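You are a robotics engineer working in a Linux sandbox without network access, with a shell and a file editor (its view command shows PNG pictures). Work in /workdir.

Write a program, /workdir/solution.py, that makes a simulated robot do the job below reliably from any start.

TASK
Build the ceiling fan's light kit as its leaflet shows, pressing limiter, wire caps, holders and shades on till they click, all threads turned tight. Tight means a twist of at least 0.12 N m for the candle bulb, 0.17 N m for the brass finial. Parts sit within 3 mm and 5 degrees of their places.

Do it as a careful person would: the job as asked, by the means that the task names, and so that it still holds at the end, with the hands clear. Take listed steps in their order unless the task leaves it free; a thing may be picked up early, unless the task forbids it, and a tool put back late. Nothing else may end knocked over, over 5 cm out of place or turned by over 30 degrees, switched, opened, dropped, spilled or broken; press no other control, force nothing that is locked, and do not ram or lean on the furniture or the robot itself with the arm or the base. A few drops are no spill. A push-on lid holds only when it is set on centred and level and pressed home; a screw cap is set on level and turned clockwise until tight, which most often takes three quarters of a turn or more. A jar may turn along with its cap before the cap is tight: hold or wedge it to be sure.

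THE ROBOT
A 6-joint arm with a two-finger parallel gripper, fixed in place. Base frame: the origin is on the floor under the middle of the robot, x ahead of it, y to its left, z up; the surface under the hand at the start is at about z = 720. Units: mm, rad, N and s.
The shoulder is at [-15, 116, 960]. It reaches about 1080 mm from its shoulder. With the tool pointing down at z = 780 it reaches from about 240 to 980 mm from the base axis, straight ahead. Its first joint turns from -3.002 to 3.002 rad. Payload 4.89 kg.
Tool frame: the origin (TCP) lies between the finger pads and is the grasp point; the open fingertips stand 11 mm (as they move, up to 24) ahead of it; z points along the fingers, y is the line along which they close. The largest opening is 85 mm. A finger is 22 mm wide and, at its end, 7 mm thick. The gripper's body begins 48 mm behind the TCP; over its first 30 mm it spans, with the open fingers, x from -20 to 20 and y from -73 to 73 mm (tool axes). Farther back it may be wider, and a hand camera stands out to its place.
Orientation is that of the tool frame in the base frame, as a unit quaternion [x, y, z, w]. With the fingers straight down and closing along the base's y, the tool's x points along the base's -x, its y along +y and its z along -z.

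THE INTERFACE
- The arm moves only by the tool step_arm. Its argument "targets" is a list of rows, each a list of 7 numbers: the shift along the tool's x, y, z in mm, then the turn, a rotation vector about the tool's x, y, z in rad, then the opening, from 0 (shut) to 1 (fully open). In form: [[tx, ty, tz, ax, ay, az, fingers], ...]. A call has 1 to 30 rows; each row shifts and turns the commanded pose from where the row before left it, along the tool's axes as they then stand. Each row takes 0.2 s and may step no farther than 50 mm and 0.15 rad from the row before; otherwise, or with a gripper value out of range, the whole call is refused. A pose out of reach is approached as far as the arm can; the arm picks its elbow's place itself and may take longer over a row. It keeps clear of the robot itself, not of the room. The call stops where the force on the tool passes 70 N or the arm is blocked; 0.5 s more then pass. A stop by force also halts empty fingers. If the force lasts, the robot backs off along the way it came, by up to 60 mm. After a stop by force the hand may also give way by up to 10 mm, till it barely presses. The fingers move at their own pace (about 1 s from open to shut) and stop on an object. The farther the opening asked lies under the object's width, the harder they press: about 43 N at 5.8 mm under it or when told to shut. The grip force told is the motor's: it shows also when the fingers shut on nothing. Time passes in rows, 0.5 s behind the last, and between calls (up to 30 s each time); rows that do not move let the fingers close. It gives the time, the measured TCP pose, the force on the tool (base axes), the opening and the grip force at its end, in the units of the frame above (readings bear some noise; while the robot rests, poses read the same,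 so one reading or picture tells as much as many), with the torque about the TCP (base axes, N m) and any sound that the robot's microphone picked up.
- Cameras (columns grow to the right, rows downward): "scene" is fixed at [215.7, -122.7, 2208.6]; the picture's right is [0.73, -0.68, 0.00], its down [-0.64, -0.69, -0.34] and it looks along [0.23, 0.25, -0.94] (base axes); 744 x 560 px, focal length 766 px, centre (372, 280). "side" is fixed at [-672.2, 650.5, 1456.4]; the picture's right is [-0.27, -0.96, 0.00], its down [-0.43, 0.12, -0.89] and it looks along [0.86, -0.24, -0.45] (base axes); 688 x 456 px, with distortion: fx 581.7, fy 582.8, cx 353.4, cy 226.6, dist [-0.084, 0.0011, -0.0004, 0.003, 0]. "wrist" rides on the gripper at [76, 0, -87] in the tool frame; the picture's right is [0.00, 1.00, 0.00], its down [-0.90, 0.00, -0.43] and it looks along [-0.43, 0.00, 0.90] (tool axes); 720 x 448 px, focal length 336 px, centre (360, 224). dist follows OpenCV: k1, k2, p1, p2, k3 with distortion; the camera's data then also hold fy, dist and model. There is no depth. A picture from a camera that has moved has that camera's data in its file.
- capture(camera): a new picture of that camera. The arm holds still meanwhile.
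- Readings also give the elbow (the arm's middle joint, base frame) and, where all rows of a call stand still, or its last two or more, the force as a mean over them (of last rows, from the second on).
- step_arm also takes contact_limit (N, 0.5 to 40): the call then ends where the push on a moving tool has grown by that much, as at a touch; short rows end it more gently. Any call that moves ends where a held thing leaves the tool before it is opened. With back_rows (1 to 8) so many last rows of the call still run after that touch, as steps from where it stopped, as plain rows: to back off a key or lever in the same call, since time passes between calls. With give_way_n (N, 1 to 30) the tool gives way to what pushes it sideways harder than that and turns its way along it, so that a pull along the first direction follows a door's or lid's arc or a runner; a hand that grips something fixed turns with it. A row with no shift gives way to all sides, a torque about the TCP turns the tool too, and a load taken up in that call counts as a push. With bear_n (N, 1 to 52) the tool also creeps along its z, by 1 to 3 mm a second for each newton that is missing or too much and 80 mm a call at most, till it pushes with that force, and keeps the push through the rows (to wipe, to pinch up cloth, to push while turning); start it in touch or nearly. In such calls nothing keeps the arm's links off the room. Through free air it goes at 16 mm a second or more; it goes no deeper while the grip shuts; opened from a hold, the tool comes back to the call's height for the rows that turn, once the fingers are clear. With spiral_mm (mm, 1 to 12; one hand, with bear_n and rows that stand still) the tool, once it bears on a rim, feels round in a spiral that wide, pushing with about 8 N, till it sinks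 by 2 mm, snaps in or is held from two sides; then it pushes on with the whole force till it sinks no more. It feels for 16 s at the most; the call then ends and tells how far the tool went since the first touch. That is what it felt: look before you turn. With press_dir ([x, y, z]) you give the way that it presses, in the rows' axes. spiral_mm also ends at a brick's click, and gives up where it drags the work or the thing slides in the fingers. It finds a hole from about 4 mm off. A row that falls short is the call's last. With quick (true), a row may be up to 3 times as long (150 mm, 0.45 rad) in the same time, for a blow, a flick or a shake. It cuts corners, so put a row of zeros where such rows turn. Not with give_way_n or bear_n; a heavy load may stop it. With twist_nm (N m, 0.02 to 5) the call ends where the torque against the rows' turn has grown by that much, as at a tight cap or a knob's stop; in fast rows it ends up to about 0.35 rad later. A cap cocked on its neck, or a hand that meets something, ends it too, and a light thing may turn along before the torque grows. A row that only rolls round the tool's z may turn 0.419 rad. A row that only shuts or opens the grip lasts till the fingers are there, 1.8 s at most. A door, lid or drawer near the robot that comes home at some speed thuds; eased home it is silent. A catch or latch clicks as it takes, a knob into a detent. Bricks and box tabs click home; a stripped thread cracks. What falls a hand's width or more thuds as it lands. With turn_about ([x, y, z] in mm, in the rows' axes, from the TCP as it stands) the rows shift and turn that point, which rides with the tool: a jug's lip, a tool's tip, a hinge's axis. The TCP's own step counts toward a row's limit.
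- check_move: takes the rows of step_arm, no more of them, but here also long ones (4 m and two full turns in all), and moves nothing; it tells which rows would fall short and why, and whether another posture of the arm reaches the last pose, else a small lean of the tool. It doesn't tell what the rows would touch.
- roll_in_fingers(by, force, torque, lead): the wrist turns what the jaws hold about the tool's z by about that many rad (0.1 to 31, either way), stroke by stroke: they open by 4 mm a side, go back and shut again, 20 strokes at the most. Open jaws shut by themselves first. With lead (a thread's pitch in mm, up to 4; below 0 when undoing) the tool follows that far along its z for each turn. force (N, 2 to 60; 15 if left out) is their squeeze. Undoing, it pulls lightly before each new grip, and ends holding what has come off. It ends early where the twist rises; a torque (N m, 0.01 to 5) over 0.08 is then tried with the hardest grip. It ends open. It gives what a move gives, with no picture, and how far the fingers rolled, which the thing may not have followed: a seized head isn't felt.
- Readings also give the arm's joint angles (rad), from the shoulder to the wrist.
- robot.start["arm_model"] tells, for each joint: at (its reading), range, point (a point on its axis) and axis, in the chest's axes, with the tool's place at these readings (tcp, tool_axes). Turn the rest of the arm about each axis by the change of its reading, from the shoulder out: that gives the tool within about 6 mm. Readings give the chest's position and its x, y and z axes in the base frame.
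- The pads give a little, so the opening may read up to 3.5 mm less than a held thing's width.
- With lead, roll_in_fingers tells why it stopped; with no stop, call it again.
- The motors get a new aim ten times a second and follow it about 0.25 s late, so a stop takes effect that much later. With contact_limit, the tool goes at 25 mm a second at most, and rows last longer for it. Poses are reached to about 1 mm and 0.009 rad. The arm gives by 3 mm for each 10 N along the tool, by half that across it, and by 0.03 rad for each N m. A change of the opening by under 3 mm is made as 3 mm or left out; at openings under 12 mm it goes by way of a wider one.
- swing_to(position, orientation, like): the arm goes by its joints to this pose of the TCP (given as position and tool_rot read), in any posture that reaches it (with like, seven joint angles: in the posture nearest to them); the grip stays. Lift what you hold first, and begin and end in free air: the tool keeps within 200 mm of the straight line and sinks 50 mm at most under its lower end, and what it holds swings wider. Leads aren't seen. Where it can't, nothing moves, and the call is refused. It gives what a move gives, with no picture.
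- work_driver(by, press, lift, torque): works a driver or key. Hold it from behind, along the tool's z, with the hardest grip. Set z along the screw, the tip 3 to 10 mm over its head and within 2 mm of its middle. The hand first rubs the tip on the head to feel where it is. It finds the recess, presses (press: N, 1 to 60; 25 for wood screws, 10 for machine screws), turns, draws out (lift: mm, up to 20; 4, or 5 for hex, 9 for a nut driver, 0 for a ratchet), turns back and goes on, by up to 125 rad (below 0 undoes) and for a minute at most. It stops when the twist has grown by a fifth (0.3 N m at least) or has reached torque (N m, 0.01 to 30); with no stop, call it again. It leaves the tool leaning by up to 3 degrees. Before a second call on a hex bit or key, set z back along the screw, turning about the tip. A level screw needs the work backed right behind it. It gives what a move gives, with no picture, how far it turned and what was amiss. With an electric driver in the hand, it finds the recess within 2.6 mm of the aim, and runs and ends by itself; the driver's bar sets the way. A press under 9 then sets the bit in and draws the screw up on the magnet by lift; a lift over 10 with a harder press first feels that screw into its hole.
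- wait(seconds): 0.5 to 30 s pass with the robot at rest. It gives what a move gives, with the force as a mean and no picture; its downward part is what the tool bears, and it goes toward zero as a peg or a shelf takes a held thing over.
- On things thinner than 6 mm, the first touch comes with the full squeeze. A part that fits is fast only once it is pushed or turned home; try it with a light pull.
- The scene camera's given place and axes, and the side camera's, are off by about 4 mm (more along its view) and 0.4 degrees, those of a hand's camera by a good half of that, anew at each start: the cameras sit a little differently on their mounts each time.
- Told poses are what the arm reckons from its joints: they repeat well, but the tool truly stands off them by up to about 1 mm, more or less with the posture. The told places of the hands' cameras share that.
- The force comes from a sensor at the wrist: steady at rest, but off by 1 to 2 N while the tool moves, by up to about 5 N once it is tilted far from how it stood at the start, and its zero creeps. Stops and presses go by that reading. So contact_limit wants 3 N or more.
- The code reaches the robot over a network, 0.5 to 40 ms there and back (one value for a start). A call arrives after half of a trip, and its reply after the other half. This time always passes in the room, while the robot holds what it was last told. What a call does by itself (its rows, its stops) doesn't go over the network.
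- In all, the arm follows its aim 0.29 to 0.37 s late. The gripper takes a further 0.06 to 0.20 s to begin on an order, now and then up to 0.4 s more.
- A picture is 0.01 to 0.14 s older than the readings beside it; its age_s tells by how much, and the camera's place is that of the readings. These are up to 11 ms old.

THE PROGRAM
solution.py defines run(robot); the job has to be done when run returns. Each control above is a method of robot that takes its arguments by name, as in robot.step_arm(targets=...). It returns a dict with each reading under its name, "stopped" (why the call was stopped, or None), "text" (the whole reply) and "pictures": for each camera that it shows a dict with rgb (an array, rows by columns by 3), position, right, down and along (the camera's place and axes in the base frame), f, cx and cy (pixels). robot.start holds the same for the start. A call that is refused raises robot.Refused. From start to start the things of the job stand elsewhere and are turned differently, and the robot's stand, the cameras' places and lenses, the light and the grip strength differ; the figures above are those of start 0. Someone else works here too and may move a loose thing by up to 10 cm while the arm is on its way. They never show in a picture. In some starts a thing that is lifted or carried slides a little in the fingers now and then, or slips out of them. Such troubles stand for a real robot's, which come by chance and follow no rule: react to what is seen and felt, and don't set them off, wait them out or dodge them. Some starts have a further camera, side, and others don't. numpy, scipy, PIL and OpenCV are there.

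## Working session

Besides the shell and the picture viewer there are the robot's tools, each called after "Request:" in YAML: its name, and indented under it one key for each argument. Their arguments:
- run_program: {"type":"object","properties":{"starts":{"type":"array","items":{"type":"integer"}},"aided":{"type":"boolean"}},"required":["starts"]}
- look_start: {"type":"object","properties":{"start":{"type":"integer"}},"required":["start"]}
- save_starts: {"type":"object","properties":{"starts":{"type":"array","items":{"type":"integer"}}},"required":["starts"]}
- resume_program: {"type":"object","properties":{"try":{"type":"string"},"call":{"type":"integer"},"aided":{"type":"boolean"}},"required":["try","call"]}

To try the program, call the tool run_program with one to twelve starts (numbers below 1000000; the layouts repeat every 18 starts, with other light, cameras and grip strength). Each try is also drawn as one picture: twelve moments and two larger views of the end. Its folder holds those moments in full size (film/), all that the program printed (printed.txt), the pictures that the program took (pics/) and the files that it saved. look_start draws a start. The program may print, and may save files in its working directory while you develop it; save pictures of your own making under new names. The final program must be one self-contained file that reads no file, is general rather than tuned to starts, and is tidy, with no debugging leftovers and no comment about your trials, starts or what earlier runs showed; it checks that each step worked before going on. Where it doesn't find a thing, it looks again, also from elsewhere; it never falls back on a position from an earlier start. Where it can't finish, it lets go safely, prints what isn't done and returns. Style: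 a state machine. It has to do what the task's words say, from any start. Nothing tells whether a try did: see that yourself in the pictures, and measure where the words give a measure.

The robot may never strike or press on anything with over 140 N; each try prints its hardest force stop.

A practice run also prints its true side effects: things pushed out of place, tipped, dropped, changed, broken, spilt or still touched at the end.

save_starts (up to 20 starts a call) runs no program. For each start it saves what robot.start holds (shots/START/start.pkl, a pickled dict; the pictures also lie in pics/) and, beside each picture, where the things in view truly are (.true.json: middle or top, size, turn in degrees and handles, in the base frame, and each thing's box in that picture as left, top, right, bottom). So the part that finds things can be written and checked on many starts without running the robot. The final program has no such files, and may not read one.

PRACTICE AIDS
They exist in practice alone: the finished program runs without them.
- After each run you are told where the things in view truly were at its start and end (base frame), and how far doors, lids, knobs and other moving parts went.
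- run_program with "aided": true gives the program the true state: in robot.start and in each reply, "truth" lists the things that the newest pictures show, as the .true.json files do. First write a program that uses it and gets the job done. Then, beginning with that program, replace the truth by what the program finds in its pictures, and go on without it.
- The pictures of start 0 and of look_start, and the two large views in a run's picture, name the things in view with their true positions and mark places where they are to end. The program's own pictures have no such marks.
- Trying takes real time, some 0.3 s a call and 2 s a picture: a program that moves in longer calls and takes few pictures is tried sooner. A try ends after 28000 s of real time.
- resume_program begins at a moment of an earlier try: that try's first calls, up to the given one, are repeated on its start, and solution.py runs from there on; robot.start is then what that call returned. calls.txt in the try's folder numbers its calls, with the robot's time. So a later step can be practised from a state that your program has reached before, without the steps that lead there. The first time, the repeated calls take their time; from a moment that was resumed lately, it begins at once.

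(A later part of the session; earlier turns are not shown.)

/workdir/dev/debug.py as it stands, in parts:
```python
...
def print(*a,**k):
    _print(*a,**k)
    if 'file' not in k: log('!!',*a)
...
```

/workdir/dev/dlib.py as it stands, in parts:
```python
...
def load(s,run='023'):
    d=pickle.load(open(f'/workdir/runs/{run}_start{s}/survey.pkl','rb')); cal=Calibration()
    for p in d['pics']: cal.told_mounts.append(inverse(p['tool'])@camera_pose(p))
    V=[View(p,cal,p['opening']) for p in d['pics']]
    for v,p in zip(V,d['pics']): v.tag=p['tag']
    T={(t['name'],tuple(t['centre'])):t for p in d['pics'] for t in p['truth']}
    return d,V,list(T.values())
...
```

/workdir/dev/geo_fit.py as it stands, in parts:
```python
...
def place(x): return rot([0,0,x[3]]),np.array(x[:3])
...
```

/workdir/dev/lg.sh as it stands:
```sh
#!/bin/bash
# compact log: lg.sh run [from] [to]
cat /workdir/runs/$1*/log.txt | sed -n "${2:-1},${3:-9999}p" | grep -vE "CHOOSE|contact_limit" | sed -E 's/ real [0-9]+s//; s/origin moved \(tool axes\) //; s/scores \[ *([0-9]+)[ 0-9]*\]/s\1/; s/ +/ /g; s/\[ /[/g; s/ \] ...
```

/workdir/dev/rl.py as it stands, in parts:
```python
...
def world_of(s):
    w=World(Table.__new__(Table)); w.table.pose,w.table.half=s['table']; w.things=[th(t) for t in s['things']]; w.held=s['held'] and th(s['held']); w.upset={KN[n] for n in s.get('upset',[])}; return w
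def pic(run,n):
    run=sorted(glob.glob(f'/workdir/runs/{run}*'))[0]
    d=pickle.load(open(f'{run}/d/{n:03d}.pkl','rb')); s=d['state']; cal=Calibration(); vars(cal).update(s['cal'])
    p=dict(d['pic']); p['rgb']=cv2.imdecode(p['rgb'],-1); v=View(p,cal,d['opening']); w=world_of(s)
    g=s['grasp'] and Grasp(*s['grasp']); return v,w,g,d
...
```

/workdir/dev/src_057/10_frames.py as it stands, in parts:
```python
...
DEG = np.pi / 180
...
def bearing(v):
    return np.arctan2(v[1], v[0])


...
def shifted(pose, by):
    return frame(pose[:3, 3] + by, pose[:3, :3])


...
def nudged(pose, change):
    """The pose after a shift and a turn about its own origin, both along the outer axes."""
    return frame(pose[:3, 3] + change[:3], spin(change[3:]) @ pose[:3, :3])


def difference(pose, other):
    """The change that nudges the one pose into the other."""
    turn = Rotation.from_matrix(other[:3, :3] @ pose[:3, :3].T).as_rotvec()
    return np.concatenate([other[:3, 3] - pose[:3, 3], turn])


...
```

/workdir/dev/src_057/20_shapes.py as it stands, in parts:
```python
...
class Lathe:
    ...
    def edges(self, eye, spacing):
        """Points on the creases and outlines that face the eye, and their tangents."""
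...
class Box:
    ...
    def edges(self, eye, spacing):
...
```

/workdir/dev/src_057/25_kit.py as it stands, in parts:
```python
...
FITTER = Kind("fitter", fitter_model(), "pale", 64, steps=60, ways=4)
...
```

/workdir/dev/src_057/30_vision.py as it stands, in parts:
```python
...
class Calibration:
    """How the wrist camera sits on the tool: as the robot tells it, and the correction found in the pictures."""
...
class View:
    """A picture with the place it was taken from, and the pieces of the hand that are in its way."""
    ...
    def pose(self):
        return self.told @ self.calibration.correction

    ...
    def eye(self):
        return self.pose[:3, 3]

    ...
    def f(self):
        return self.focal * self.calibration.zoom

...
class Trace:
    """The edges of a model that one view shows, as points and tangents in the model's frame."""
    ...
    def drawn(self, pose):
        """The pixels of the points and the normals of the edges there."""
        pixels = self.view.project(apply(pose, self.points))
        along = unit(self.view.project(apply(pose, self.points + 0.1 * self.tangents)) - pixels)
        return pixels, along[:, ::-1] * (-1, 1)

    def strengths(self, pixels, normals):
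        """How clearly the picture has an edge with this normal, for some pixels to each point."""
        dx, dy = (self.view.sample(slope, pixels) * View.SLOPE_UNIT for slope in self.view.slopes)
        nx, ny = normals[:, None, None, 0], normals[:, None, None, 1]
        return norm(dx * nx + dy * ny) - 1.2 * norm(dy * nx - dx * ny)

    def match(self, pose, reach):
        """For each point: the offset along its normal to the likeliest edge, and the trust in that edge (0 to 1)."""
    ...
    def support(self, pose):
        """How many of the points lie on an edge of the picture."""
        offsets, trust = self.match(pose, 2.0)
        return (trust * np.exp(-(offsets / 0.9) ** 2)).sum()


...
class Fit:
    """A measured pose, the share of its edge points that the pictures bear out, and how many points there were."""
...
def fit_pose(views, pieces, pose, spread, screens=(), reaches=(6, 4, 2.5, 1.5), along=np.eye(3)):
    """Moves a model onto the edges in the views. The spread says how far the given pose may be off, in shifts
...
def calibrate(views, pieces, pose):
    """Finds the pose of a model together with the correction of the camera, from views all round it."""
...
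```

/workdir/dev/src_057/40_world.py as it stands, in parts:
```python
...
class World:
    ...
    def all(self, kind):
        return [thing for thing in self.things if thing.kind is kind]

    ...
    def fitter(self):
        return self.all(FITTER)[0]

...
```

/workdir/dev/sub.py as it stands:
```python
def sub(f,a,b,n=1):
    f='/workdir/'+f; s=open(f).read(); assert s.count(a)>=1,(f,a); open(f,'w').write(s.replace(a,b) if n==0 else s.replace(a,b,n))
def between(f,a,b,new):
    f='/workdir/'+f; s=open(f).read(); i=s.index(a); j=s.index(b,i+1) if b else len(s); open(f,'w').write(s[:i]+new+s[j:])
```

Request:
run_program:
  starts: [48,49,50,51,52,53,54,55]

```text
start 48: the program ran to its end; ended at 1890 s after 914 calls; force stops 0; side effects: none; picture: runs/057_start48/film.png
truly, at the start (base frame, mm): fan light fitter middle [594.0, 311.0, 791.0], turned -45.0 degrees; hub cover middle [909.0, 350.0, 747.0], turned -153.0 degrees; shade holder middle [630.0, 112.0, 730.0], turned -46.0 degrees; candle bulb middle [907.0, -78.0, 738.0], turned 95.0 degrees; glass shade middle [470.0, 744.0, 768.0], turned 131.0 degrees; shade holder middle [697.0, 25.0, 730.0], turned 48.0 degrees; candle bulb middle [698.0, 400.0, 738.0], turned -50.0 degrees; glass shade middle [487.0, 536.0, 768.0], turned -125.0 degrees; shade holder middle [794.0, -37.0, 730.0], turned -124.0 degrees; candle bulb middle [844.0, 259.0, 738.0], turned -32.0 degrees; glass shade middle [390.0, 366.0, 768.0], turned 156.0 degrees; shade holder middle [1055.0, 56.0, 730.0], turned -165.0 degrees; candle bulb middle [983.0, 198.0, 738.0], turned 139.0 degrees; glass shade middle [260.0, 675.0, 768.0], turned -53.0 degrees; wire cap middle [441.0, 458.0, 727.0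], turned -41.0 degrees; wire cap middle [573.0, 138.0, 727.0], turned 118.0 degrees
truly, at the end (base frame, mm): fan light fitter middle [593.0, 311.0, 791.0], turned -51.0 degrees; hub cover middle [593.0, 312.0, 821.0], turned -162.0 degrees; shade holder middle [704.0, 300.0, 796.0], turned 116.0 degrees; candle bulb middle [604.0, 422.0, 848.0], turned 75.0 degrees; glass shade middle [582.0, 200.0, 838.0], turned -66.0 degrees; shade holder middle [604.0, 422.0, 796.0], turned 82.0 degrees; candle bulb middle [582.0, 200.0, 848.0], turned -50.0 degrees; glass shade middle [604.0, 422.0, 838.0], turned -123.0 degrees; shade holder middle [582.0, 200.0, 796.0], turned -134.0 degrees; candle bulb middle [482.0, 322.0, 848.0], turned 175.0 degrees; glass shade middle [704.0, 300.0, 838.0], turned -13.0 degrees; shade holder middle [482.0, 322.0, 796.0], turned -177.0 degrees; candle bulb middle [704.0, 300.0, 848.0], turned -37.0 degrees; glass shade middle [482.0, 322.0, 838.0], turned -169.0 degrees; wire cap middle [566.0, 314.0, 807.0], turned 177.0 degrees; wire cap middle [595.0, 339.0, 807.0], turned 78.0 degrees
The light kit is built.

start 49: the program ran to its end; ended at 1945 s after 937 calls; force stops 0; side effects: none; picture: runs/057_start49/film.png
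truly, at the start (base frame, mm): fan light fitter middle [670.0, 200.0, 791.0], turned 124.0 degrees; hub cover middle [925.0, 14.0, 747.0], turned -44.0 degrees; shade holder middle [699.0, -36.0, 730.0], turned -55.0 degrees; candle bulb middle [886.0, 102.0, 736.0], turned 47.0 degrees; glass shade middle [486.0, 527.0, 768.0], turned -129.0 degrees; shade holder middle [744.0, -113.0, 730.0], turned -120.0 degrees; candle bulb middle [769.0, 14.0, 771.0], turned -88.0 degrees; glass shade middle [568.0, 409.0, 768.0], turned -33.0 degrees; shade holder middle [820.0, -170.0, 730.0], turned -175.0 degrees; candle bulb middle [1095.0, 78.0, 738.0], turned 113.0 degrees; glass shade middle [427.0, 237.0, 768.0], turned -48.0 degrees; shade holder middle [940.0, -239.0, 730.0], turned -77.0 degrees; candle bulb middle [972.0, 112.0, 738.0], turned -93.0 degrees; glass shade middle [305.0, 481.0, 768.0], turned -169.0 degrees; wire cap middle [828.0, 242.0, 727.0], turned -138.0 degrees; wire cap middle [446.0, 368.0, 727.0], turned -111.0 degrees
truly, at the end (base frame, mm): fan light fitter middle [674.0, 199.0, 791.0], turned 120.0 degrees; hub cover middle [675.0, 198.0, 821.0], turned -26.0 degrees; shade holder middle [782.0, 170.0, 796.0], turned 118.0 degrees; candle bulb middle [645.0, 91.0, 848.0], turned -89.0 degrees; glass shade middle [645.0, 91.0, 838.0], turned 132.0 degrees; shade holder middle [703.0, 307.0, 796.0], turned -83.0 degrees; candle bulb middle [782.0, 170.0, 848.0], turned 90.0 degrees; glass shade middle [782.0, 170.0, 838.0], turned 134.0 degrees; shade holder middle [645.0, 91.0, 796.0], turned 159.0 degrees; candle bulb middle [566.0, 228.0, 848.0], turned -166.0 degrees; glass shade middle [703.0, 307.0, 838.0], turned -46.0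 degrees; shade holder middle [566.0, 228.0, 796.0], turned -154.0 degrees; candle bulb middle [703.0, 307.0, 848.0], turned 81.0 degrees; glass shade middle [566.0, 228.0, 838.0], turned 54.0 degrees; wire cap middle [701.0, 191.0, 807.0], turned -84.0 degrees; wire cap middle [668.0, 172.0, 807.0], turned -63.0 degrees
The light kit is built.

start 50: the program ran to its end; ended at 1924 s after 927 calls; force stops 0; side effects: none; picture: runs/057_start50/film.png
truly, at the start (base frame, mm): fan light fitter middle [703.0, 190.0, 791.0], turned 67.0 degrees; hub cover middle [897.0, -22.0, 747.0], turned -45.0 degrees; shade holder middle [558.0, 68.0, 730.0], turned -127.0 degrees; candle bulb middle [1021.0, 34.0, 738.0], turned 73.0 degrees; glass shade middle [401.0, 573.0, 768.0], turned -97.0 degrees; shade holder middle [1026.0, -102.0, 730.0], turned -80.0 degrees; candle bulb middle [792.0, -144.0, 738.0], turned 144.0 degrees; glass shade middle [522.0, 327.0, 768.0], turned 40.0 degrees; shade holder middle [945.0, -219.0, 730.0], turned -136.0 degrees; candle bulb middle [673.0, -93.0, 738.0], turned -111.0 degrees; glass shade middle [395.0, 231.0, 768.0], turned -35.0 degrees; shade holder middle [786.0, -203.0, 730.0], turned 144.0 degrees; candle bulb middle [879.0, -271.0, 738.0], turned -22.0 degrees; glass shade middle [247.0, 364.0, 768.0], turned 116.0 degrees; wire cap middle [626.0, 35.0, 727.0], turned -44.0 degrees; wire cap middle [585.0, -16.0, 727.0], turned -101.0 degrees
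truly, at the end (base frame, mm): fan light fitter middle [701.0, 189.0, 791.0], turned 67.0 degrees; hub cover middle [701.0, 188.0, 821.0], turned -24.0 degrees; shade holder middle [805.0, 231.0, 796.0], turned 81.0 degrees; candle bulb middle [659.0, 293.0, 848.0], turned 98.0 degrees; glass shade middle [597.0, 148.0, 838.0], turned -57.0 degrees; shade holder middle [597.0, 148.0, 796.0], turned -55.0 degrees; candle bulb middle [742.0, 85.0, 848.0], turned -57.0 degrees; glass shade middle [805.0, 231.0, 838.0], turned -32.0 degrees; shade holder middle [659.0, 293.0, 796.0], turned 88.0 degrees; candle bulb middle [805.0, 231.0, 848.0], turned -77.0 degrees; glass shade middle [742.0, 85.0, 838.0], turned -50.0 degrees; shade holder middle [742.0, 85.0, 796.0], turned 19.0 degrees; candle bulb middle [597.0, 148.0, 848.0], turned -126.0 degrees; glass shade middle [659.0, 293.0, 838.0], turned 148.0 degrees; wire cap middle [675.0, 178.0, 807.0], turned -144.0 degrees; wattage limiter middle [711.0, 212.0, 805.0], turned -113.0 degrees
The light kit is built.

start 51: the program ran to its end; ended at 1872 s after 937 calls; force stops 0; side effects: none; picture: runs/057_start51/film.png
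truly, at the start (base frame, mm): fan light fitter middle [660.0, 220.0, 791.0], turned -47.0 degrees; hub cover middle [1030.0, -2.0, 747.0], turned -29.0 degrees; shade holder middle [529.0, 123.0, 730.0], turned 147.0 degrees; candle bulb middle [837.0, 153.0, 738.0], turned -14.0 degrees; glass shade middle [559.0, 512.0, 768.0], turned 139.0 degrees; shade holder middle [750.0, -60.0, 730.0], turned -45.0 degrees; candle bulb middle [996.0, -122.0, 738.0], turned 131.0 degrees; glass shade middle [462.0, 426.0, 768.0], turned -47.0 degrees; shade holder middle [854.0, -221.0, 730.0], turned 134.0 degrees; candle bulb middle [894.0, -118.0, 738.0], turned -158.0 degrees; glass shade middle [405.0, 251.0, 768.0], turned -178.0 degrees; shade holder middle [941.0, -182.0, 730.0], turned -148.0 degrees; candle bulb middle [975.0, 172.0, 738.0], turned -148.0 degrees; glass shade middle [255.0, 388.0, 768.0], turned 93.0 degrees; wire cap middle [638.0, 1.0, 727.0], turned -14.0 degrees; wire cap middle [806.0, 324.0, 727.0], turned 78.0 degrees
truly, at the end (base frame, mm): fan light fitter middle [666.0, 219.0, 791.0], turned -51.0 degrees; hub cover middle [666.0, 219.0, 821.0], turned -23.0 degrees; shade holder middle [778.0, 207.0, 796.0], turned -83.0 degrees; candle bulb middle [654.0, 108.0, 848.0], turned -98.0 degrees; glass shade middle [654.0, 108.0, 838.0], turned -51.0 degrees; shade holder middle [679.0, 330.0, 796.0], turned 172.0 degrees; candle bulb middle [679.0, 330.0, 848.0], turned -175.0 degrees; glass shade middle [679.0, 330.0, 838.0], turned -39.0 degrees; shade holder middle [654.0, 108.0, 796.0], turned -37.0 degrees; candle bulb middle [555.0, 231.0, 848.0], turned 145.0 degrees; glass shade middle [778.0, 207.0, 838.0], turned 15.0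 degrees; shade holder middle [555.0, 231.0, 796.0], turned 152.0 degrees; candle bulb middle [778.0, 207.0, 848.0], turned -119.0 degrees; glass shade middle [555.0, 231.0, 838.0], turned -7.0 degrees; wire cap middle [669.0, 246.0, 807.0], turned 52.0 degrees; wattage limiter middle [682.0, 199.0, 805.0], turned 128.0 degrees
holder: the part slipped out of the fingers
The light kit is built.

start 52: the program ran to its end; ended at 1868 s after 924 calls; force stops 0; side effects: none; picture: runs/057_start52/film.png
truly, at the start (base frame, mm): fan light fitter middle [559.0, 347.0, 791.0], turned -45.0 degrees; hub cover middle [872.0, 321.0, 747.0], turned -66.0 degrees; shade holder middle [575.0, 155.0, 730.0], turned -37.0 degrees; candle bulb middle [895.0, -118.0, 738.0], turned 10.0 degrees; glass shade middle [282.0, 699.0, 768.0], turned 11.0 degrees; shade holder middle [630.0, 77.0, 730.0], turned 1.0 degrees; candle bulb middle [822.0, 106.0, 736.0], turned 31.0 degrees; glass shade middle [412.0, 597.0, 768.0], turned 143.0 degrees; shade holder middle [718.0, 38.0, 730.0], turned -41.0 degrees; candle bulb middle [695.0, 462.0, 738.0], turned 43.0 degrees; glass shade middle [346.0, 404.0, 768.0], turned 123.0 degrees; shade holder middle [940.0, 33.0, 730.0], turned -136.0 degrees; candle bulb middle [962.0, 211.0, 738.0], turned -166.0 degrees; glass shade middle [183.0, 547.0, 768.0], turned -22.0 degrees; wire cap middle [488.0, 479.0, 727.0], turned 137.0 degrees; wire cap middle [440.0, 470.0, 727.0], turned 35.0 degrees
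truly, at the end (base frame, mm): fan light fitter middle [560.0, 348.0, 791.0], turned -47.0 degrees; hub cover middle [560.0, 347.0, 821.0], turned -53.0 degrees; shade holder middle [672.0, 344.0, 796.0], turned -74.0 degrees; candle bulb middle [448.0, 352.0, 848.0], turned 130.0 degrees; glass shade middle [448.0, 352.0, 838.0], turned -78.0 degrees; shade holder middle [564.0, 460.0, 796.0], turned 56.0 degrees; candle bulb middle [556.0, 236.0, 848.0], turned -45.0 degrees; glass shade middle [564.0, 460.0, 838.0], turned 155.0 degrees; shade holder middle [556.0, 236.0, 796.0], turned 178.0 degrees; candle bulb middle [564.0, 460.0, 848.0], turned 80.0 degrees; glass shade middle [672.0, 344.0, 838.0], turned -21.0 degrees; shade holder middle [448.0, 352.0, 796.0], turned 179.0 degrees; candle bulb middle [672.0, 344.0, 848.0], turned -56.0 degrees; glass shade middle [556.0, 236.0, 838.0], turned 116.0 degrees; wire cap middle [560.0, 376.0, 807.0], turned 66.0 degrees; wire cap middle [532.0, 350.0, 807.0], turned -176.0 degrees
The light kit is built.

start 53: the program ran to its end; ended at 1982 s after 963 calls; force stops 0; side effects: none; picture: runs/057_start53/film.png
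truly, at the start (base frame, mm): fan light fitter middle [665.0, 240.0, 791.0], turned -45.0 degrees; hub cover middle [1021.0, 161.0, 747.0], turned 158.0 degrees; shade holder middle [689.0, 57.0, 730.0], turned 52.0 degrees; candle bulb middle [858.0, 122.0, 738.0], turned 55.0 degrees; glass shade middle [536.0, 571.0, 768.0], turned 22.0 degrees; shade holder middle [752.0, -21.0, 730.0], turned -24.0 degrees; candle bulb middle [949.0, 64.0, 738.0], turned 135.0 degrees; glass shade middle [653.0, 475.0, 768.0], turned 36.0 degrees; shade holder middle [874.0, 251.0, 730.0], turned 67.0 degrees; candle bulb middle [1015.0, -86.0, 738.0], turned -153.0 degrees; glass shade middle [465.0, 325.0, 768.0], turned -55.0 degrees; shade holder middle [1114.0, -25.0, 730.0], turned -34.0 degrees; candle bulb middle [860.0, -114.0, 738.0], turned -138.0 degrees; glass shade middle [303.0, 577.0, 768.0], turned 68.0 degrees; wire cap middle [553.0, 403.0, 727.0], turned -37.0 degrees; wire cap middle [745.0, 356.0, 727.0], turned 165.0 degrees
truly, at the end (base frame, mm): fan light fitter middle [659.0, 237.0, 791.0], turned -51.0 degrees; hub cover middle [659.0, 237.0, 821.0], turned 167.0 degrees; shade holder middle [771.0, 225.0, 796.0], turned -60.0 degrees; candle bulb middle [771.0, 225.0, 848.0], turned -59.0 degrees; glass shade middle [647.0, 126.0, 838.0], turned 179.0 degrees; shade holder middle [647.0, 126.0, 796.0], turned -176.0 degrees; candle bulb middle [671.0, 348.0, 848.0], turned -179.0 degrees; glass shade middle [671.0, 348.0, 838.0], turned 47.0 degrees; shade holder middle [671.0, 348.0, 796.0], turned 93.0 degrees; candle bulb middle [548.0, 249.0, 848.0], turned -177.0 degrees; glass shade middle [771.0, 225.0, 838.0], turned 120.0 degrees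; shade holder middle [548.0, 249.0, 796.0], turned 159.0 degrees; candle bulb middle [647.0, 126.0, 848.0], turned -131.0 degrees; glass shade middle [548.0, 249.0, 838.0], turned -49.0 degrees; wire cap middle [632.0, 241.0, 807.0], turned -176.0 degrees; wire cap middle [662.0, 264.0, 807.0], turned 67.0 degrees
The light kit is built.

start 54: the program ran to its end; ended at 1704 s after 831 calls; force stops 0; side effects: none; picture: runs/057_start54/film.png
truly, at the start (base frame, mm): fan light fitter middle [511.0, 313.0, 791.0], turned -49.0 degrees; hub cover middle [853.0, 213.0, 747.0], turned 170.0 degrees; shade holder middle [558.0, 105.0, 730.0], turned -49.0 degrees; candle bulb middle [645.0, 464.0, 738.0], turned 163.0 degrees; glass shade middle [304.0, 694.0, 768.0], turned -138.0 degrees; shade holder middle [609.0, -7.0, 730.0], turned -41.0 degrees; candle bulb middle [649.0, 213.0, 738.0], turned 171.0 degrees; glass shade middle [414.0, 591.0, 768.0], turned 175.0 degrees; shade holder middle [858.0, -130.0, 730.0], turned -92.0 degrees; candle bulb middle [759.0, 275.0, 738.0], turned 9.0 degrees; glass shade middle [330.0, 449.0, 768.0], turned -42.0 degrees; shade holder middle [888.0, 43.0, 730.0], turned 15.0 degrees; candle bulb middle [684.0, 15.0, 738.0], turned 127.0 degrees; glass shade middle [216.0, 565.0, 768.0], turned 152.0 degrees; wire cap middle [409.0, 211.0, 727.0], turned 26.0 degrees; wire cap middle [441.0, 189.0, 727.0], turned 64.0 degrees
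truly, at the end (base frame, mm): fan light fitter middle [513.0, 308.0, 791.0], turned -54.0 degrees; hub cover middle [512.0, 309.0, 821.0], turned 174.0 degrees; shade holder middle [623.0, 290.0, 796.0], turned 106.0 degrees; candle bulb middle [623.0, 290.0, 848.0], turned -59.0 degrees; glass shade middle [402.0, 326.0, 838.0], turned 100.0 degrees; shade holder middle [530.0, 419.0, 796.0], turned 19.0 degrees; candle bulb middle [402.0, 326.0, 848.0], turned 127.0 degrees; glass shade middle [530.0, 419.0, 838.0], turned 170.0 degrees; shade holder middle [402.0, 326.0, 796.0], turned -159.0 degrees; candle bulb middle [530.0, 419.0, 848.0], turned -15.0 degrees; glass shade middle [623.0, 290.0, 838.0], turned 81.0 degrees; shade holder middle [495.0, 197.0, 796.0], turned -23.0 degrees; candle bulb middle [495.0, 197.0, 848.0], turned -78.0 degrees; glass shade middle [495.0, 197.0, 838.0], turned 19.0 degrees; wire cap middle [485.0, 313.0, 807.0], turned -121.0 degrees; wire cap middle [516.0, 335.0, 807.0], turned 58.0 degrees
The light kit is built.

start 55: the program ran to its end; ended at 2064 s after 1014 calls; force stops 0; side effects: none; picture: runs/057_start55/film.png
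truly, at the start (base frame, mm): fan light fitter middle [602.0, 127.0, 791.0], turned -43.0 degrees; hub cover middle [861.0, -58.0, 747.0], turned -45.0 degrees; shade holder middle [619.0, -102.0, 730.0], turned -61.0 degrees; candle bulb middle [775.0, -23.0, 736.0], turned -122.0 degrees; glass shade middle [410.0, 512.0, 768.0], turned 180.0 degrees; shade holder middle [943.0, -165.0, 730.0], turned 133.0 degrees; candle bulb middle [889.0, 43.0, 738.0], turned -145.0 degrees; glass shade middle [481.0, 314.0, 768.0], turned 47.0 degrees; shade holder middle [727.0, -202.0, 730.0], turned -20.0 degrees; candle bulb middle [822.0, 111.0, 738.0], turned 56.0 degrees; glass shade middle [371.0, 170.0, 768.0], turned -45.0 degrees; shade holder middle [986.0, -260.0, 730.0], turned 129.0 degrees; candle bulb middle [970.0, 79.0, 738.0], turned 140.0 degrees; glass shade middle [239.0, 334.0, 768.0], turned -149.0 degrees; wire cap middle [745.0, 73.0, 727.0], turned 3.0 degrees; wire cap middle [734.0, 181.0, 727.0], turned 34.0 degrees
truly, at the end (base frame, mm): fan light fitter middle [603.0, 132.0, 791.0], turned -46.0 degrees; hub cover middle [602.0, 132.0, 821.0], turned -31.0 degrees; shade holder middle [715.0, 129.0, 796.0], turned -175.0 degrees; candle bulb middle [600.0, 20.0, 848.0], turned -43.0 degrees; glass shade middle [491.0, 134.0, 838.0], turned 67.0 degrees; shade holder middle [600.0, 20.0, 796.0], turned -31.0 degrees; candle bulb middle [605.0, 244.0, 848.0], turned 73.0 degrees; glass shade middle [715.0, 129.0, 838.0], turned -52.0 degrees; shade holder middle [605.0, 244.0, 796.0], turned 43.0 degrees; candle bulb middle [715.0, 129.0, 848.0], turned -54.0 degrees; glass shade middle [605.0, 244.0, 838.0], turned -62.0 degrees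; shade holder middle [491.0, 134.0, 796.0], turned 161.0 degrees; candle bulb middle [491.0, 134.0, 848.0], turned -120.0 degrees; glass shade middle [600.0, 20.0, 838.0], turned 163.0 degrees; wattage limiter middle [620.0, 114.0, 805.0], turned -46.0 degrees; brass finial middle [603.0, 132.0, 865.0], turned -136.0 degrees
fitter: it is no longer where it was seen
shade: it does not go into its seat
shade: it does not go into its seat
shade: it does not go into its seat
shade: the part met something on its way down
The light kit is built.
```

```bash
cd /workdir; n=$(grep -n "slipped" runs/057_start51/log.txt | head -1 | cut -d: -f1); W=170 dev/lg.sh 057_start51 $((n-8)) $((n+8)); echo; W=150 dev/lg.sh 057_start55 1 8;  n=$(grep -n "does not go" runs/057_start55/log.txt | head -1 | cut -d: -f1); W=150 dev/lg.sh 057_start55 $((n-14)) $((n+62)) | grep -v "saw fitter\|RECOVER\|CARRY\|INSERT"
```

```text
c337 p60 part off home [-0.4 0.4 1.7] tilt 1.6 4 0.65 124 
c337 p60 plan holder [529.9 123.5 730.4] seat tilt 0 w 58 lean 0
c337 p60 FETCH holder
c340 p61 saw holder [-0.5 -0.7 0.4 -0.2 0.1 -3.] score 0.67 n193 
c344 p62 saw holder [0.2 -0.3 -0.7 0.3 0. -0.1] score 0.70 n344 
c347 p62 feel short 0.3 F [0.6, 0.1, 1.3]
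c350 p62 {} [528.7, 122.5, 899.0] F [0.4, -0.3, 0.9] o 34.8 stopped in row 9: the held thing left the tool; the commanded pose is now the measured one
c351 p62 !! holder: the part slipped out of the fingers
c351 p62 RECOVER holder
c353 p62 SEARCH holder
c356 p63 other holder moved [528.6 122.4 730.8] [537.3 125.8 730.8] score 0.70 n344
c356 p63 plan holder [537.3 125.8 730.8] seat tilt 0 w 58 lean 0
c356 p63 FETCH holder
c359 p64 saw holder [0.6 0.3 -0.2 0 0. -0.2] score 0.70 n193 

c0 p0 SURVEY fitter
c47 p15 !! fitter: it is no longer where it was seen
c47 p15 RECOVER fitter
c47 p15 SURVEY fitter
c97 p31 SEARCH fitter
c97 p31 plan limiter [638.7 -22.9 729.6] handy tilt 0 w 18 lean 14
c97 p31 FETCH limiter
c813 p135 plan shade [371.5 170.2 768.1] seat tilt 0 w 6 lean 24
c813 p135 FETCH shade
c816 p136 saw shade [-0.1 0.1 -0.2 0.1 -0.2 -0.4] score 0.78 n299 
c820 p137 saw shade [0.4 -0.5 -0.4 0. 0. -1.5] score 0.70 n374 
c823 p137 feel short -0.1 F [1.7, 0.5, -0.5]
c829 p137 in hand: [0. 0. 0. 0. 0. 0.] still 0.14 slid 0.45 362 SLID 
c832 p138 in hand: [0. 0. 0. 0. 0. 0.] still 0.14 slid 0.32 364 SLID 
c838 p139 feel short 26.7 F [2.2, 1.0, -2.9]
c838 p139 !! shade: it does not go into its seat
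c842 p139 in hand: [0. 0. 0. 0. 0. 0.] still 0.11 slid 0.33 362 SLID 
c845 p140 in hand: [0. 0. 0. 0. 0. 0.] still 0.15 slid 0.45 363 SLID 
c849 p141 feel short 32.1 F [2.5, 0.6, -1.4]
c849 p141 !! shade: it does not go into its seat
c853 p141 in hand: [0. 0. 0. 0. 0. 0.] still 0.11 slid 0.37 362 SLID 
c856 p142 in hand: [0. 0. 0. 0. 0. 0.] still 0.13 slid 0.35 360 SLID 
c862 p143 feel short 27.7 F [1.1, 1.2, -2.8]
c862 p143 !! shade: it does not go into its seat
c864 p143 PARK shade
c867 p143 in hand: [0. 0. 0. 0. 0. 0.] still 0.07 slid 0.45 359 SLID 
c871 p144 feel short 11.5 F [1.9, 0.0, -0.9]
c871 p144 !! shade: the part met something on its way down
c873 p144 PARK shade
c875 p144 in hand: [0.5 4.9 5.9 -2.3 0.2 0.3] still 0.08 slid 0.45 359 SLID 
c879 p145 feel short 3.1 F [1.1, 1.3, -0.7]
c882 p145 plan shade [416.3 265.9 768.1] seat tilt 0 w 6 lean 24
c882 p145 FETCH shade
c884 p146 saw shade [0.1 -0.7 -0.1 0.1 0.2 -0.4] score 0.74 n296 
c888 p147 saw shade [0.6 -0.5 -0.7 0. -0.1 2.2] score 0.75 n372 
c891 p147 feel short 0.3 F [1.9, 0.9, -0.5]
c897 p147 in hand: [-0.5 -0.8 1.3 0.6 0.2 -0.8] still 0.65 slid 0.65 355 
c900 p148 in hand: [0.1 0.4 -0.5 -0.1 0. 0.1] still 0.64 slid 0.64 356 
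c906 p149 feel short 7.6 F [1.5, 0.0, 0.4]
c909 p149 SNAP shade
c912 p150 part off home [0. 0.2 1.5] tilt 0.1 6 0.77 384 
c917 p151 feel short 4.1 F [1.0, 0.5, -1.5]
c918 p151 {'bear_n': 24} [606.4, 243.7, 889.6] F [-2.7, 2.2, 22.1] o 86.8 heard: snap
c921 p151 {} [605.7, 243.7, 918.6] F [0.4, 0.5, -2.4] o 85.3 stopped in row 3: the held thing left the tool; the commanded pose is now the measured on
c922 p151 CHECK shade
c927 p152 part off home [-0.1 -0.2 1.5] tilt 0.3 6 0.69 308 
c927 p152 plan shade [238.7 334.1 768.5] seat tilt 0 w 6 lean 24
c927 p152 FETCH shade
```

View /workdir/runs/057_start55/film.png

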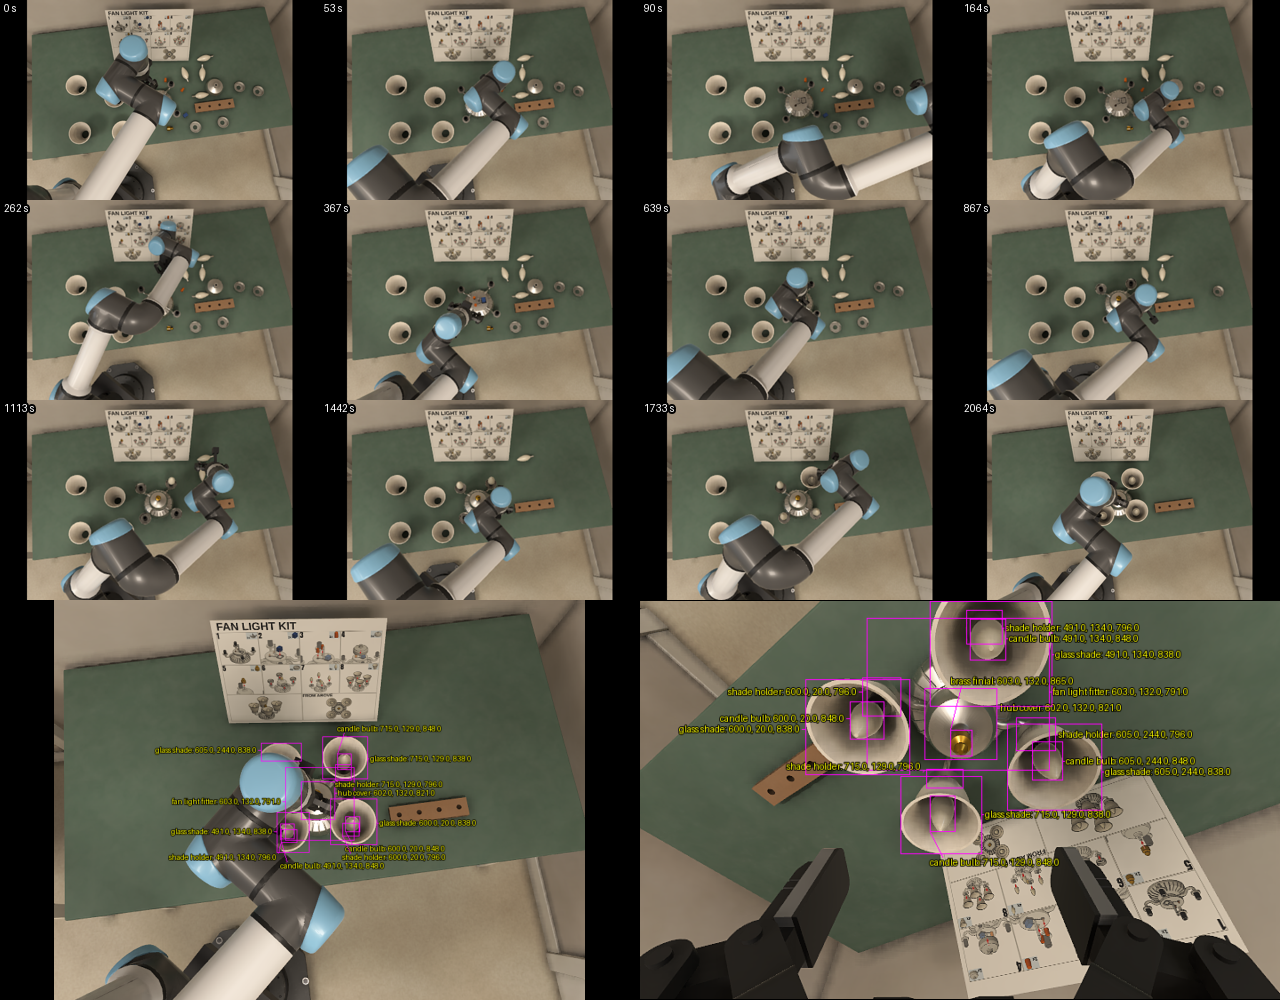

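```bash
cd /workdir; cat dev/rl.py; cat src/30_vision.py | sed -n '95,216p'
```

```text
exec(open('/workdir/dev/dlib.py').read())
KN={k.name:k for k in SEARCH_ORDER}
def th(t):
    k=KN[t['kind']]; r=next((r for r in list(k.rests+k.falls)+[IN_RACK] if np.allclose(r,t['rest'])),t['rest'])
    return Thing(k,t['place'],r,[th(p) for p in t['parts']],t.get('floor',0),t['seen'],t.get('lead',0),t['lost'])
def world_of(s):
    w=World(Table.__new__(Table)); w.table.pose,w.table.half=s['table']; w.things=[th(t) for t in s['things']]; w.held=s['held'] and th(s['held']); w.upset={KN[n] for n in s.get('upset',[])}; return w
def pic(run,n):
    run=sorted(glob.glob(f'/workdir/runs/{run}*'))[0]
    d=pickle.load(open(f'{run}/d/{n:03d}.pkl','rb')); s=d['state']; cal=Calibration(); vars(cal).update(s['cal'])
    p=dict(d['pic']); p['rgb']=cv2.imdecode(p['rgb'],-1); v=View(p,cal,d['opening']); w=world_of(s)
    g=s['grasp'] and Grasp(*s['grasp']); return v,w,g,d
def zoomed(v,items,centre,half=60,scale=4,screens=()):
    c=np.round(v.project(centre)).astype(int); x0,y0=np.clip(c-half,0,v.size-2*half)
    crop=(x0,y0,x0+2*half,y0+2*half)
    return overlay(v,items,scale,screens,crop)

class Trace:
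    """The edges of a model that one view shows, as points and tangents in the model's frame."""

    def __init__(self, view, pieces, pose, screens=(), spacing=3.5):
        self.view = view
        points, tangents = [], []
        for piece in pieces:
            if piece.traced:
                eye = apply(inverse(pose @ piece.pose), view.eye)
                on_piece, along = piece.shape.edges(eye, spacing * norm(eye - piece.shape.centre) / view.f)
                points.append(apply(piece.pose, on_piece))
                tangents.append(along @ piece.pose[:3, :3].T)
        points, tangents = np.concatenate(points), np.concatenate(tangents)
        seen = view.shows(apply(pose, points), placed(pieces, pose) + list(screens))
        self.points, self.tangents = points[seen], tangents[seen]

    def __len__(self):
        return len(self.points)

    def drawn(self, pose):
        """The pixels of the points and the normals of the edges there."""
        pixels = self.view.project(apply(pose, self.points))
        along = unit(self.view.project(apply(pose, self.points + 0.1 * self.tangents)) - pixels)
        return pixels, along[:, ::-1] * (-1, 1)

    def strengths(self, pixels, normals):
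        """How clearly the picture has an edge with this normal, for some pixels to each point."""
        dx, dy = (self.view.sample(slope, pixels) * View.SLOPE_UNIT for slope in self.view.slopes)
        nx, ny = normals[:, None, None, 0], normals[:, None, None, 1]
        return norm(dx * nx + dy * ny) - 1.2 * norm(dy * nx - dx * ny)

    def match(self, pose, reach):
        """For each point: the offset along its normal to the likeliest edge, and the trust in that edge (0 to 1)."""
        pixels, normals = self.drawn(pose)
        steps = np.arange(-reach - 0.5, reach + 0.6, 0.5)
        across = pixels[:, None] + steps[:, None] * normals[:, None]
        aside = normals[:, None, ::-1] * (1, -1)
        profile = sum(self.strengths(across + k * aside, normals) for k in (-1, 0, 1)) / 3
        before, here, after = profile[:, :-2], profile[:, 1:-1], profile[:, 2:]
        trust = np.where((here >= before) & (here > after) & (here > 0), here ** 2 / (here ** 2 + 0.025 ** 2), 0)
        offsets = steps[1:-1] + 0.25 * (before - after) / np.minimum(before - 2 * here + after, -1e-6)
        best = np.arange(len(pixels)), (trust / (1 + (offsets / (0.6 * reach)) ** 2)).argmax(1)
        return np.clip(offsets[best], -reach, reach), trust[best]

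    def gradients(self, pose):
        """The points in the base frame, and how their offsets along the normals change as they move."""
        points, camera = apply(pose, self.points), self.view.pose
        local, normals = apply(inverse(camera), points), self.drawn(pose)[1]
        slope = np.column_stack([normals, -(normals * local[:, :2]).sum(1) / local[:, 2]]) * self.view.f / local[:, 2:]
        return points, slope @ camera[:3, :3].T

    def support(self, pose):
        """How many of the points lie on an edge of the picture."""
        offsets, trust = self.match(pose, 2.0)
        return (trust * np.exp(-(offsets / 0.9) ** 2)).sum()


def robust_weights(offsets, trust, reach):
    return trust / (1 + (offsets / (0.25 * reach)) ** 2)


@dataclass(eq=False)
class Fit:
    """A measured pose, the share of its edge points that the pictures bear out, and how many points there were."""
    pose: np.ndarray
    score: float
    count: int


def score_of(fit):
    return fit.score


def fit_pose(views, pieces, pose, spread, screens=(), reaches=(6, 4, 2.5, 1.5), along=np.eye(3)):
    """Moves a model onto the edges in the views. The spread says how far the given pose may be off, in shifts
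    and turns along the given axes."""
    basis = np.kron(np.eye(2), along)
    stiffness, guess, traces = basis @ np.diag(1 / np.square(spread)) @ basis.T, pose, []
    for stage, reach in enumerate(reaches):
        if stage in (0, len(reaches) - 2):
            traces = [trace for trace in (Trace(view, pieces, pose, screens) for view in views) if len(trace) > 3]
        if not traces:
            return Fit(pose, 0.0, 0)
        offsets, trust = np.concatenate([trace.match(pose, reach) for trace in traces], 1)
        points, slopes = np.concatenate([trace.gradients(pose) for trace in traces], 1)
        rows = np.hstack([slopes, np.cross(points - pose[:3, 3], slopes)])
        pull, change = stiffness @ difference(pose, guess), np.zeros(6)
        for repeat in range(4):
            weights = robust_weights(offsets - rows @ change, trust, reach * (2 if repeat == 0 else 1))
            change = np.linalg.solve(rows.T * weights @ rows + stiffness, rows.T * weights @ offsets + pull)
        pose = nudged(pose, change)
    count = sum(map(len, traces))
    return Fit(pose, sum(trace.support(pose) for trace in traces) / count, count)


def calibrate(views, pieces, pose):
    """Finds the pose of a model together with the correction of the camera, from views all round it."""
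    calibration = views[0].calibration
    stiffness = np.diag(1 / np.square([20, 20, 20, 0.003, 0.003, 0.2] + [5, 5, 8, 0.01, 0.01, 0.01] + [0.004]))
    for reach in (9, 7, 5, 4, 3, 2, 2, 1.5, 1.5):
        rows, matches = [], []
        for trace in filter(len, (Trace(view, pieces, pose) for view in views)):
            points, slopes = trace.gradients(pose)
            camera, (pixels, normals) = trace.view.pose, trace.drawn(pose)
            rows.append(np.column_stack([
                slopes, np.cross(points - pose[:3, 3], slopes),
                -slopes @ camera[:3, :3], -np.cross(points - camera[:3, 3], slopes) @ camera[:3, :3],
                (normals * (pixels - trace.view.centre)).sum(1)]))
            matches.append(trace.match(pose, reach))
        rows, (offsets, trust) = np.concatenate(rows), np.concatenate(matches, 1)
        level = np.concatenate([np.zeros(3), np.cross(pose[:3, 2], UP)])
        as_told = difference(calibration.correction, np.eye(4))
        pull = stiffness @ np.concatenate([level, as_told, [1 - calibration.zoom]])
        change = np.zeros(13)
        for repeat in range(4):
            weights = 0.1 * robust_weights(offsets - rows @ change, trust, reach * (2 if repeat == 0 else 1))
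            change = np.linalg.solve(rows.T * weights @ rows + stiffness, rows.T * weights @ offsets + pull)
        pose = nudged(pose, change[:6])
        calibration.correction = calibration.correction @ frame(change[6:9], spin(change[9:12]))
        calibration.zoom *= 1 + change[12]
    return pose
```

```bash
cd /workdir; cat > dev/t61.py <<'E'
# replay of the survey: t61.py run n_scan n_total
exec(open('/workdir/dev/rl.py').read())
np.set_printoptions(precision=2,suppress=True,linewidth=200)
run,a,n=sys.argv[1],int(sys.argv[2]),int(sys.argv[3])
V=[pic(run,k) for k in range(a,n+1)]
cal=V[-1][0].calibration; w=V[-1][1]
for v,*_ in V: v.calibration=cal
views=[v for v,*_ in V]; close=[v for v,ww,*_ in V if ww.all(FITTER)]; scan=[v for v in views if v not in close]
print(len(scan),len(close),'first',w.fitter.place[:3,3],bearing(w.fitter.place[:3,0])/DEG,'table',w.table.height)
for v in close: f=fit_pose([v],FITTER.pieces,w.fitter.place,(8,8,8,.01,.01,.3)); print('  close',round(f.score,2),f.count,f.pose[:3,3],round(bearing(f.pose[:3,0])/DEG,1))
P=calibrate(close,FITTER.pieces,w.fitter.place); print('cal',P[:3,3],bearing(P[:3,0])/DEG,difference(np.eye(4),cal.correction),cal.zoom)
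print([round(Trace(v,FITTER.pieces,P).support(P)/len(Trace(v,FITTER.pieces,P)),2) for v in close])
E
python3 dev/t61.py 057_start55 1 15;  python3 dev/t61.py 057_start55 16 31
```

```text
8 7 first [604.31 119.37 718.71] -42.54041588536384 table 720.0
  close 0.34 881 [608.08 122.9  720.38] -42.9
  close 0.62 764 [601.37 119.62 718.46] -42.7
  close 0.13 728 [603.04 119.58 719.8 ] -42.5
  close 0.12 822 [604.1  121.74 720.56] -43.3
  close 0.09 743 [604.02 119.98 712.5 ] -42.0
  close 0.1 824 [603.82 121.27 717.02] -43.1
  close 0.67 823 [608.17 123.78 717.25] -42.5
cal [605.   123.84 717.52] -42.55522600483297 [ 1.72 -1.05  0.06  0.    0.    0.  ] 0.9998295326495723
[np.float64(0.3), np.float64(0.16), np.float64(0.09), np.float64(0.16), np.float64(0.13), np.float64(0.15), np.float64(0.66)]
9 7 first [603.52 122.22 716.95] -42.58079751008341 table 717.5163919277505
  close 0.59 871 [606.52 125.16 717.06] -42.8
  close 0.62 762 [600.82 122.77 717.19] -42.7
  close 0.27 726 [599.04 122.08 714.77] -43.2
  close 0.15 822 [604.83 123.32 720.19] -42.6
  close 0.14 741 [605.13 123.84 718.52] -42.3
  close 0.15 833 [603.96 122.39 718.37] -42.1
  close 0.67 829 [604.87 123.8  716.89] -42.5
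cal [602.21 127.19 720.07] -42.62121568480023 [ 4.15 -0.27 -2.67  0.    0.01  0.  ] 0.9997785132474485
[np.float64(0.61), np.float64(0.58), np.float64(0.55), np.float64(0.6), np.float64(0.58), np.float64(0.53), np.float64(0.66)]
```

```bash
cd /workdir; sed -n '1,36p' src/30_vision.py; cat > /tmp/e.py <<'E'
exec(open('dev/sub.py').read())
f='src/30_vision.py'
sub(f,'''    def gradients(self, pose):''','''    def match_as_whole(self, pose, reach):
        """The same for that one shift of all points which puts most of them on edges."""
        pixels, normals = self.drawn(pose)
        shifts = np.array(list(itertools.product(np.arange(-reach, reach + 1, 1.5), repeat=2)))
        votes = np.clip(self.strengths(pixels[::2, None] + shifts, normals[::2]), 0, 0.04).sum(0)
        return normals @ shifts[votes.argmax()], np.ones(len(self))

    def gradients(self, pose):''')
sub(f,'''    for reach in (9, 7, 5, 4, 3, 2, 2, 1.5, 1.5):
        rows, matches = [], []
        for trace in filter(len, (Trace(view, pieces, pose) for view in views)):
''','''    for reach in (27, 9, 7, 5, 4, 3, 2, 2, 1.5, 1.5):
        rows, matches, traces = [], [], list(filter(len, (Trace(view, pieces, pose) for view in views)))
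        for trace in traces:
''')
sub(f,'''            matches.append(trace.match(pose, reach))
        rows, (off''','''            matches.append(trace.match_as_whole(pose, reach) if reach > 9 else trace.match(pose, reach))
        rows, (off''')
sub(f,'''        calibration.zoom *= 1 + change[12]
    return pose
''','''        calibration.zoom *= 1 + change[12]
    return judged(traces, pose)
''')
sub(f,'''    count = sum(map(len, traces))
    return Fit(pose, sum(trace.support(pose) for trace in traces) / count, count)
''','''    return judged(traces, pose)
''')
sub(f,'''        if not traces:
            return Fit(pose, 0.0, 0)
''','''        if not traces:
            break
''')
sub(f,'''def score_of(fit):''','''def judged(traces, pose):
    count = sum(map(len, traces))
    return Fit(pose, sum(trace.support(pose) for trace in traces) / max(count, 1), count)


def score_of(fit):''')
E
python3 /tmp/e.py; cat dev/dlib.py | head -8
cat > dev/t62.py <<'E'
# basin of the calibration over logged surveys
exec(open('/workdir/dev/rl.py').read())
np.set_printoptions(precision=2,suppress=True,linewidth=200)
rng=np.random.default_rng(0)
for run in sys.argv[1:]:
    run=run.split('/')[-1]
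    if not glob.glob(f'/workdir/runs/{run}/d/018.pkl'): continue
    V=[]
    for k in range(1,19):
        d=pickle.load(open(f'/workdir/runs/{run}/d/{k:03d}.pkl','rb')); s=d['state']
        if s['seats'] or V and not s['things']: break
        if s['things']:
            cal=Calibration(); vars(cal).update(s['cal']); p=dict(d['pic']); p['rgb']=cv2.imdecode(p['rgb'],-1); V.append(View(p,cal,d['opening'])); w=world_of(s)
    for v in V: v.calibration=cal
    f=calibrate(V,FITTER.pieces,w.fitter.place); c=difference(np.eye(4),cal.correction); out=[]
    for t in range(3):
        cal.correction=nudged(np.eye(4),rng.normal(size=6)*(2,2,3,.004,.004,.004)); cal.zoom=1
        out.append(calibrate(V,FITTER.pieces,shifted(w.fitter.place,rng.normal(size=3)*3)).score)
    print(run,len(V),round(f.score,2),np.array(out),c[:3],c[3:]/DEG,flush=True)
E
time python3 dev/t62.py runs/057_start* runs/049_start* runs/048_start*
```

```text
# ---------------------------------------------------------------------------------------------- vision

def camera_pose(picture):
    return frame(picture["position"], axes(picture["along"], np.array(picture["right"], float)))


class Calibration:
    """How the wrist camera sits on the tool: as the robot tells it, and the correction found in the pictures."""

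    def __init__(self):
        self.told_mounts = []
        self.correction = np.eye(4)
        self.zoom = 1.0
        self.table_tint = np.zeros(2, np.float32)

    def note(self, tool, picture):
        self.told_mounts.append(inverse(tool) @ camera_pose(picture))

    @property
    def told_mount(self):
        mean = np.mean(self.told_mounts, 0)
        return frame(mean[:3, 3], axes(mean[:3, 2], mean[:3, 0]))

    @property
    def mount(self):
        return self.told_mount @ self.correction


class View:
    """A picture with the place it was taken from, and the pieces of the hand that are in its way."""

    SLOPE_UNIT = np.float32(1 / 8000)

    def __init__(self, picture, calibration=None, opening=None):
import pickle,glob,sys,time,os
for f in sorted(glob.glob('/workdir/src/[1-9]*.py')): exec(compile(open(f).read(),f,'exec'))
def load(s,run='023'):
    d=pickle.load(open(f'/workdir/runs/{run}_start{s}/survey.pkl','rb')); cal=Calibration()
    for p in d['pics']: cal.told_mounts.append(inverse(p['tool'])@camera_pose(p))
    V=[View(p,cal,p['opening']) for p in d['pics']]
    for v,p in zip(V,d['pics']): v.tag=p['tag']
    T={(t['name'],tuple(t['centre'])):t for p in d['pics'] for t in p['truth']}
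057_start48 7 0.6 [0.6 0.6 0.6] [0.89 1.85 1.19] [ 0.39 -0.17 -0.09]
057_start49 7 0.61 [0.61 0.61 0.61] [-0.99  1.7  -0.7 ] [ 0.15 -0.05 -0.03]
057_start50 7 0.56 [0.56 0.56 0.56] [1.06 0.41 4.61] [ 0.36  0.16 -0.17]
057_start51 7 0.65 [0.65 0.65 0.65] [ 1.15  1.99 -4.31] [ 0.08 -0.04 -0.04]
057_start52 7 0.68 [0.68 0.68 0.68] [ 1.37 -2.84  1.49] [ 0.25 -0.09 -0.17]
057_start53 7 0.65 [0.65 0.65 0.65] [ 3.53  1.05 -2.11] [ 0.2   0.02 -0.1 ]
057_start54 7 0.62 [0.62 0.62 0.62] [ 0.99  1.23 -1.49] [-0.01 -0.02 -0.03]
057_start55 7 0.59 [0.59 0.59 0.59] [ 4.3  -0.34 -3.01] [0.12 0.44 0.27]
049_start39 7 0.62 [0.62 0.62 0.62] [ 2.29  1.74 -1.7 ] [ 0.03  0.16 -0.1 ]
049_start40 7 0.67 [0.67 0.67 0.67] [ 1.14  1.78 -1.47] [ 0.28 -0.03 -0.06]
049_start41 7 0.66 [0.66 0.66 0.66] [ 3.75 -0.65  4.85] [ 0.09  0.05 -0.01]
049_start42 7 0.62 [0.62 0.62 0.62] [-0.61  1.72  2.68] [ 0.16 -0.1  -0.09]
049_start44 7 0.68 [0.68 0.68 0.68] [ 2.15  1.53 -5.52] [ 0.09  0.1  -0.04]
049_start45 7 0.65 [0.65 0.65 0.65] [3.02 1.56 3.6 ] [ 0.05  0.25 -0.06]
049_start46 7 0.63 [0.63 0.63 0.63] [0.51 0.53 0.18] [ 0.22 -0.08 -0.1 ]
049_start47 7 0.49 [0.49 0.49 0.49] [ 2.16  1.28 -3.38] [ 0.29  0.1  -0.11]
048_start28 7 0.58 [0.58 0.58 0.58] [ 3.82 -0.46  4.43] [ 0.04  0.24 -0.  ]
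048_start31 7 0.65 [0.65 0.65 0.65] [ 0.54 -0.16 -6.55] [-0.15 -0.03 -0.14]
048_start34 7 0.64 [0.64 0.64 0.64] [ 0.69  1.06 -1.24] [ 0.3   0.06 -0.1 ]
048_start35 7 0.65 [0.65 0.65 0.65] [ 0.86  0.56 -0.55] [ 0.13 -0.05 -0.03]
048_start36 7 0.58 [0.58 0.58 0.58] [-1.08  1.35  3.84] [ 0.21 -0.01 -0.04]
048_start37 7 0.66 [0.66 0.66 0.66] [1.65 2.55 1.91] [ 0.35  0.04 -0.12]
048_start38 7 0.55 [0.55 0.55 0.55] [ 3.1  -0.29  2.69] [ 0.18 -0.07  0.01]
048_start43 7 0.66 [0.66 0.66 0.66] [ 1.07 -2.37 -3.77] [0.09 0.26 0.02]
real	1m33.746s
user	1m33.074s
sys	0m3.815s
```

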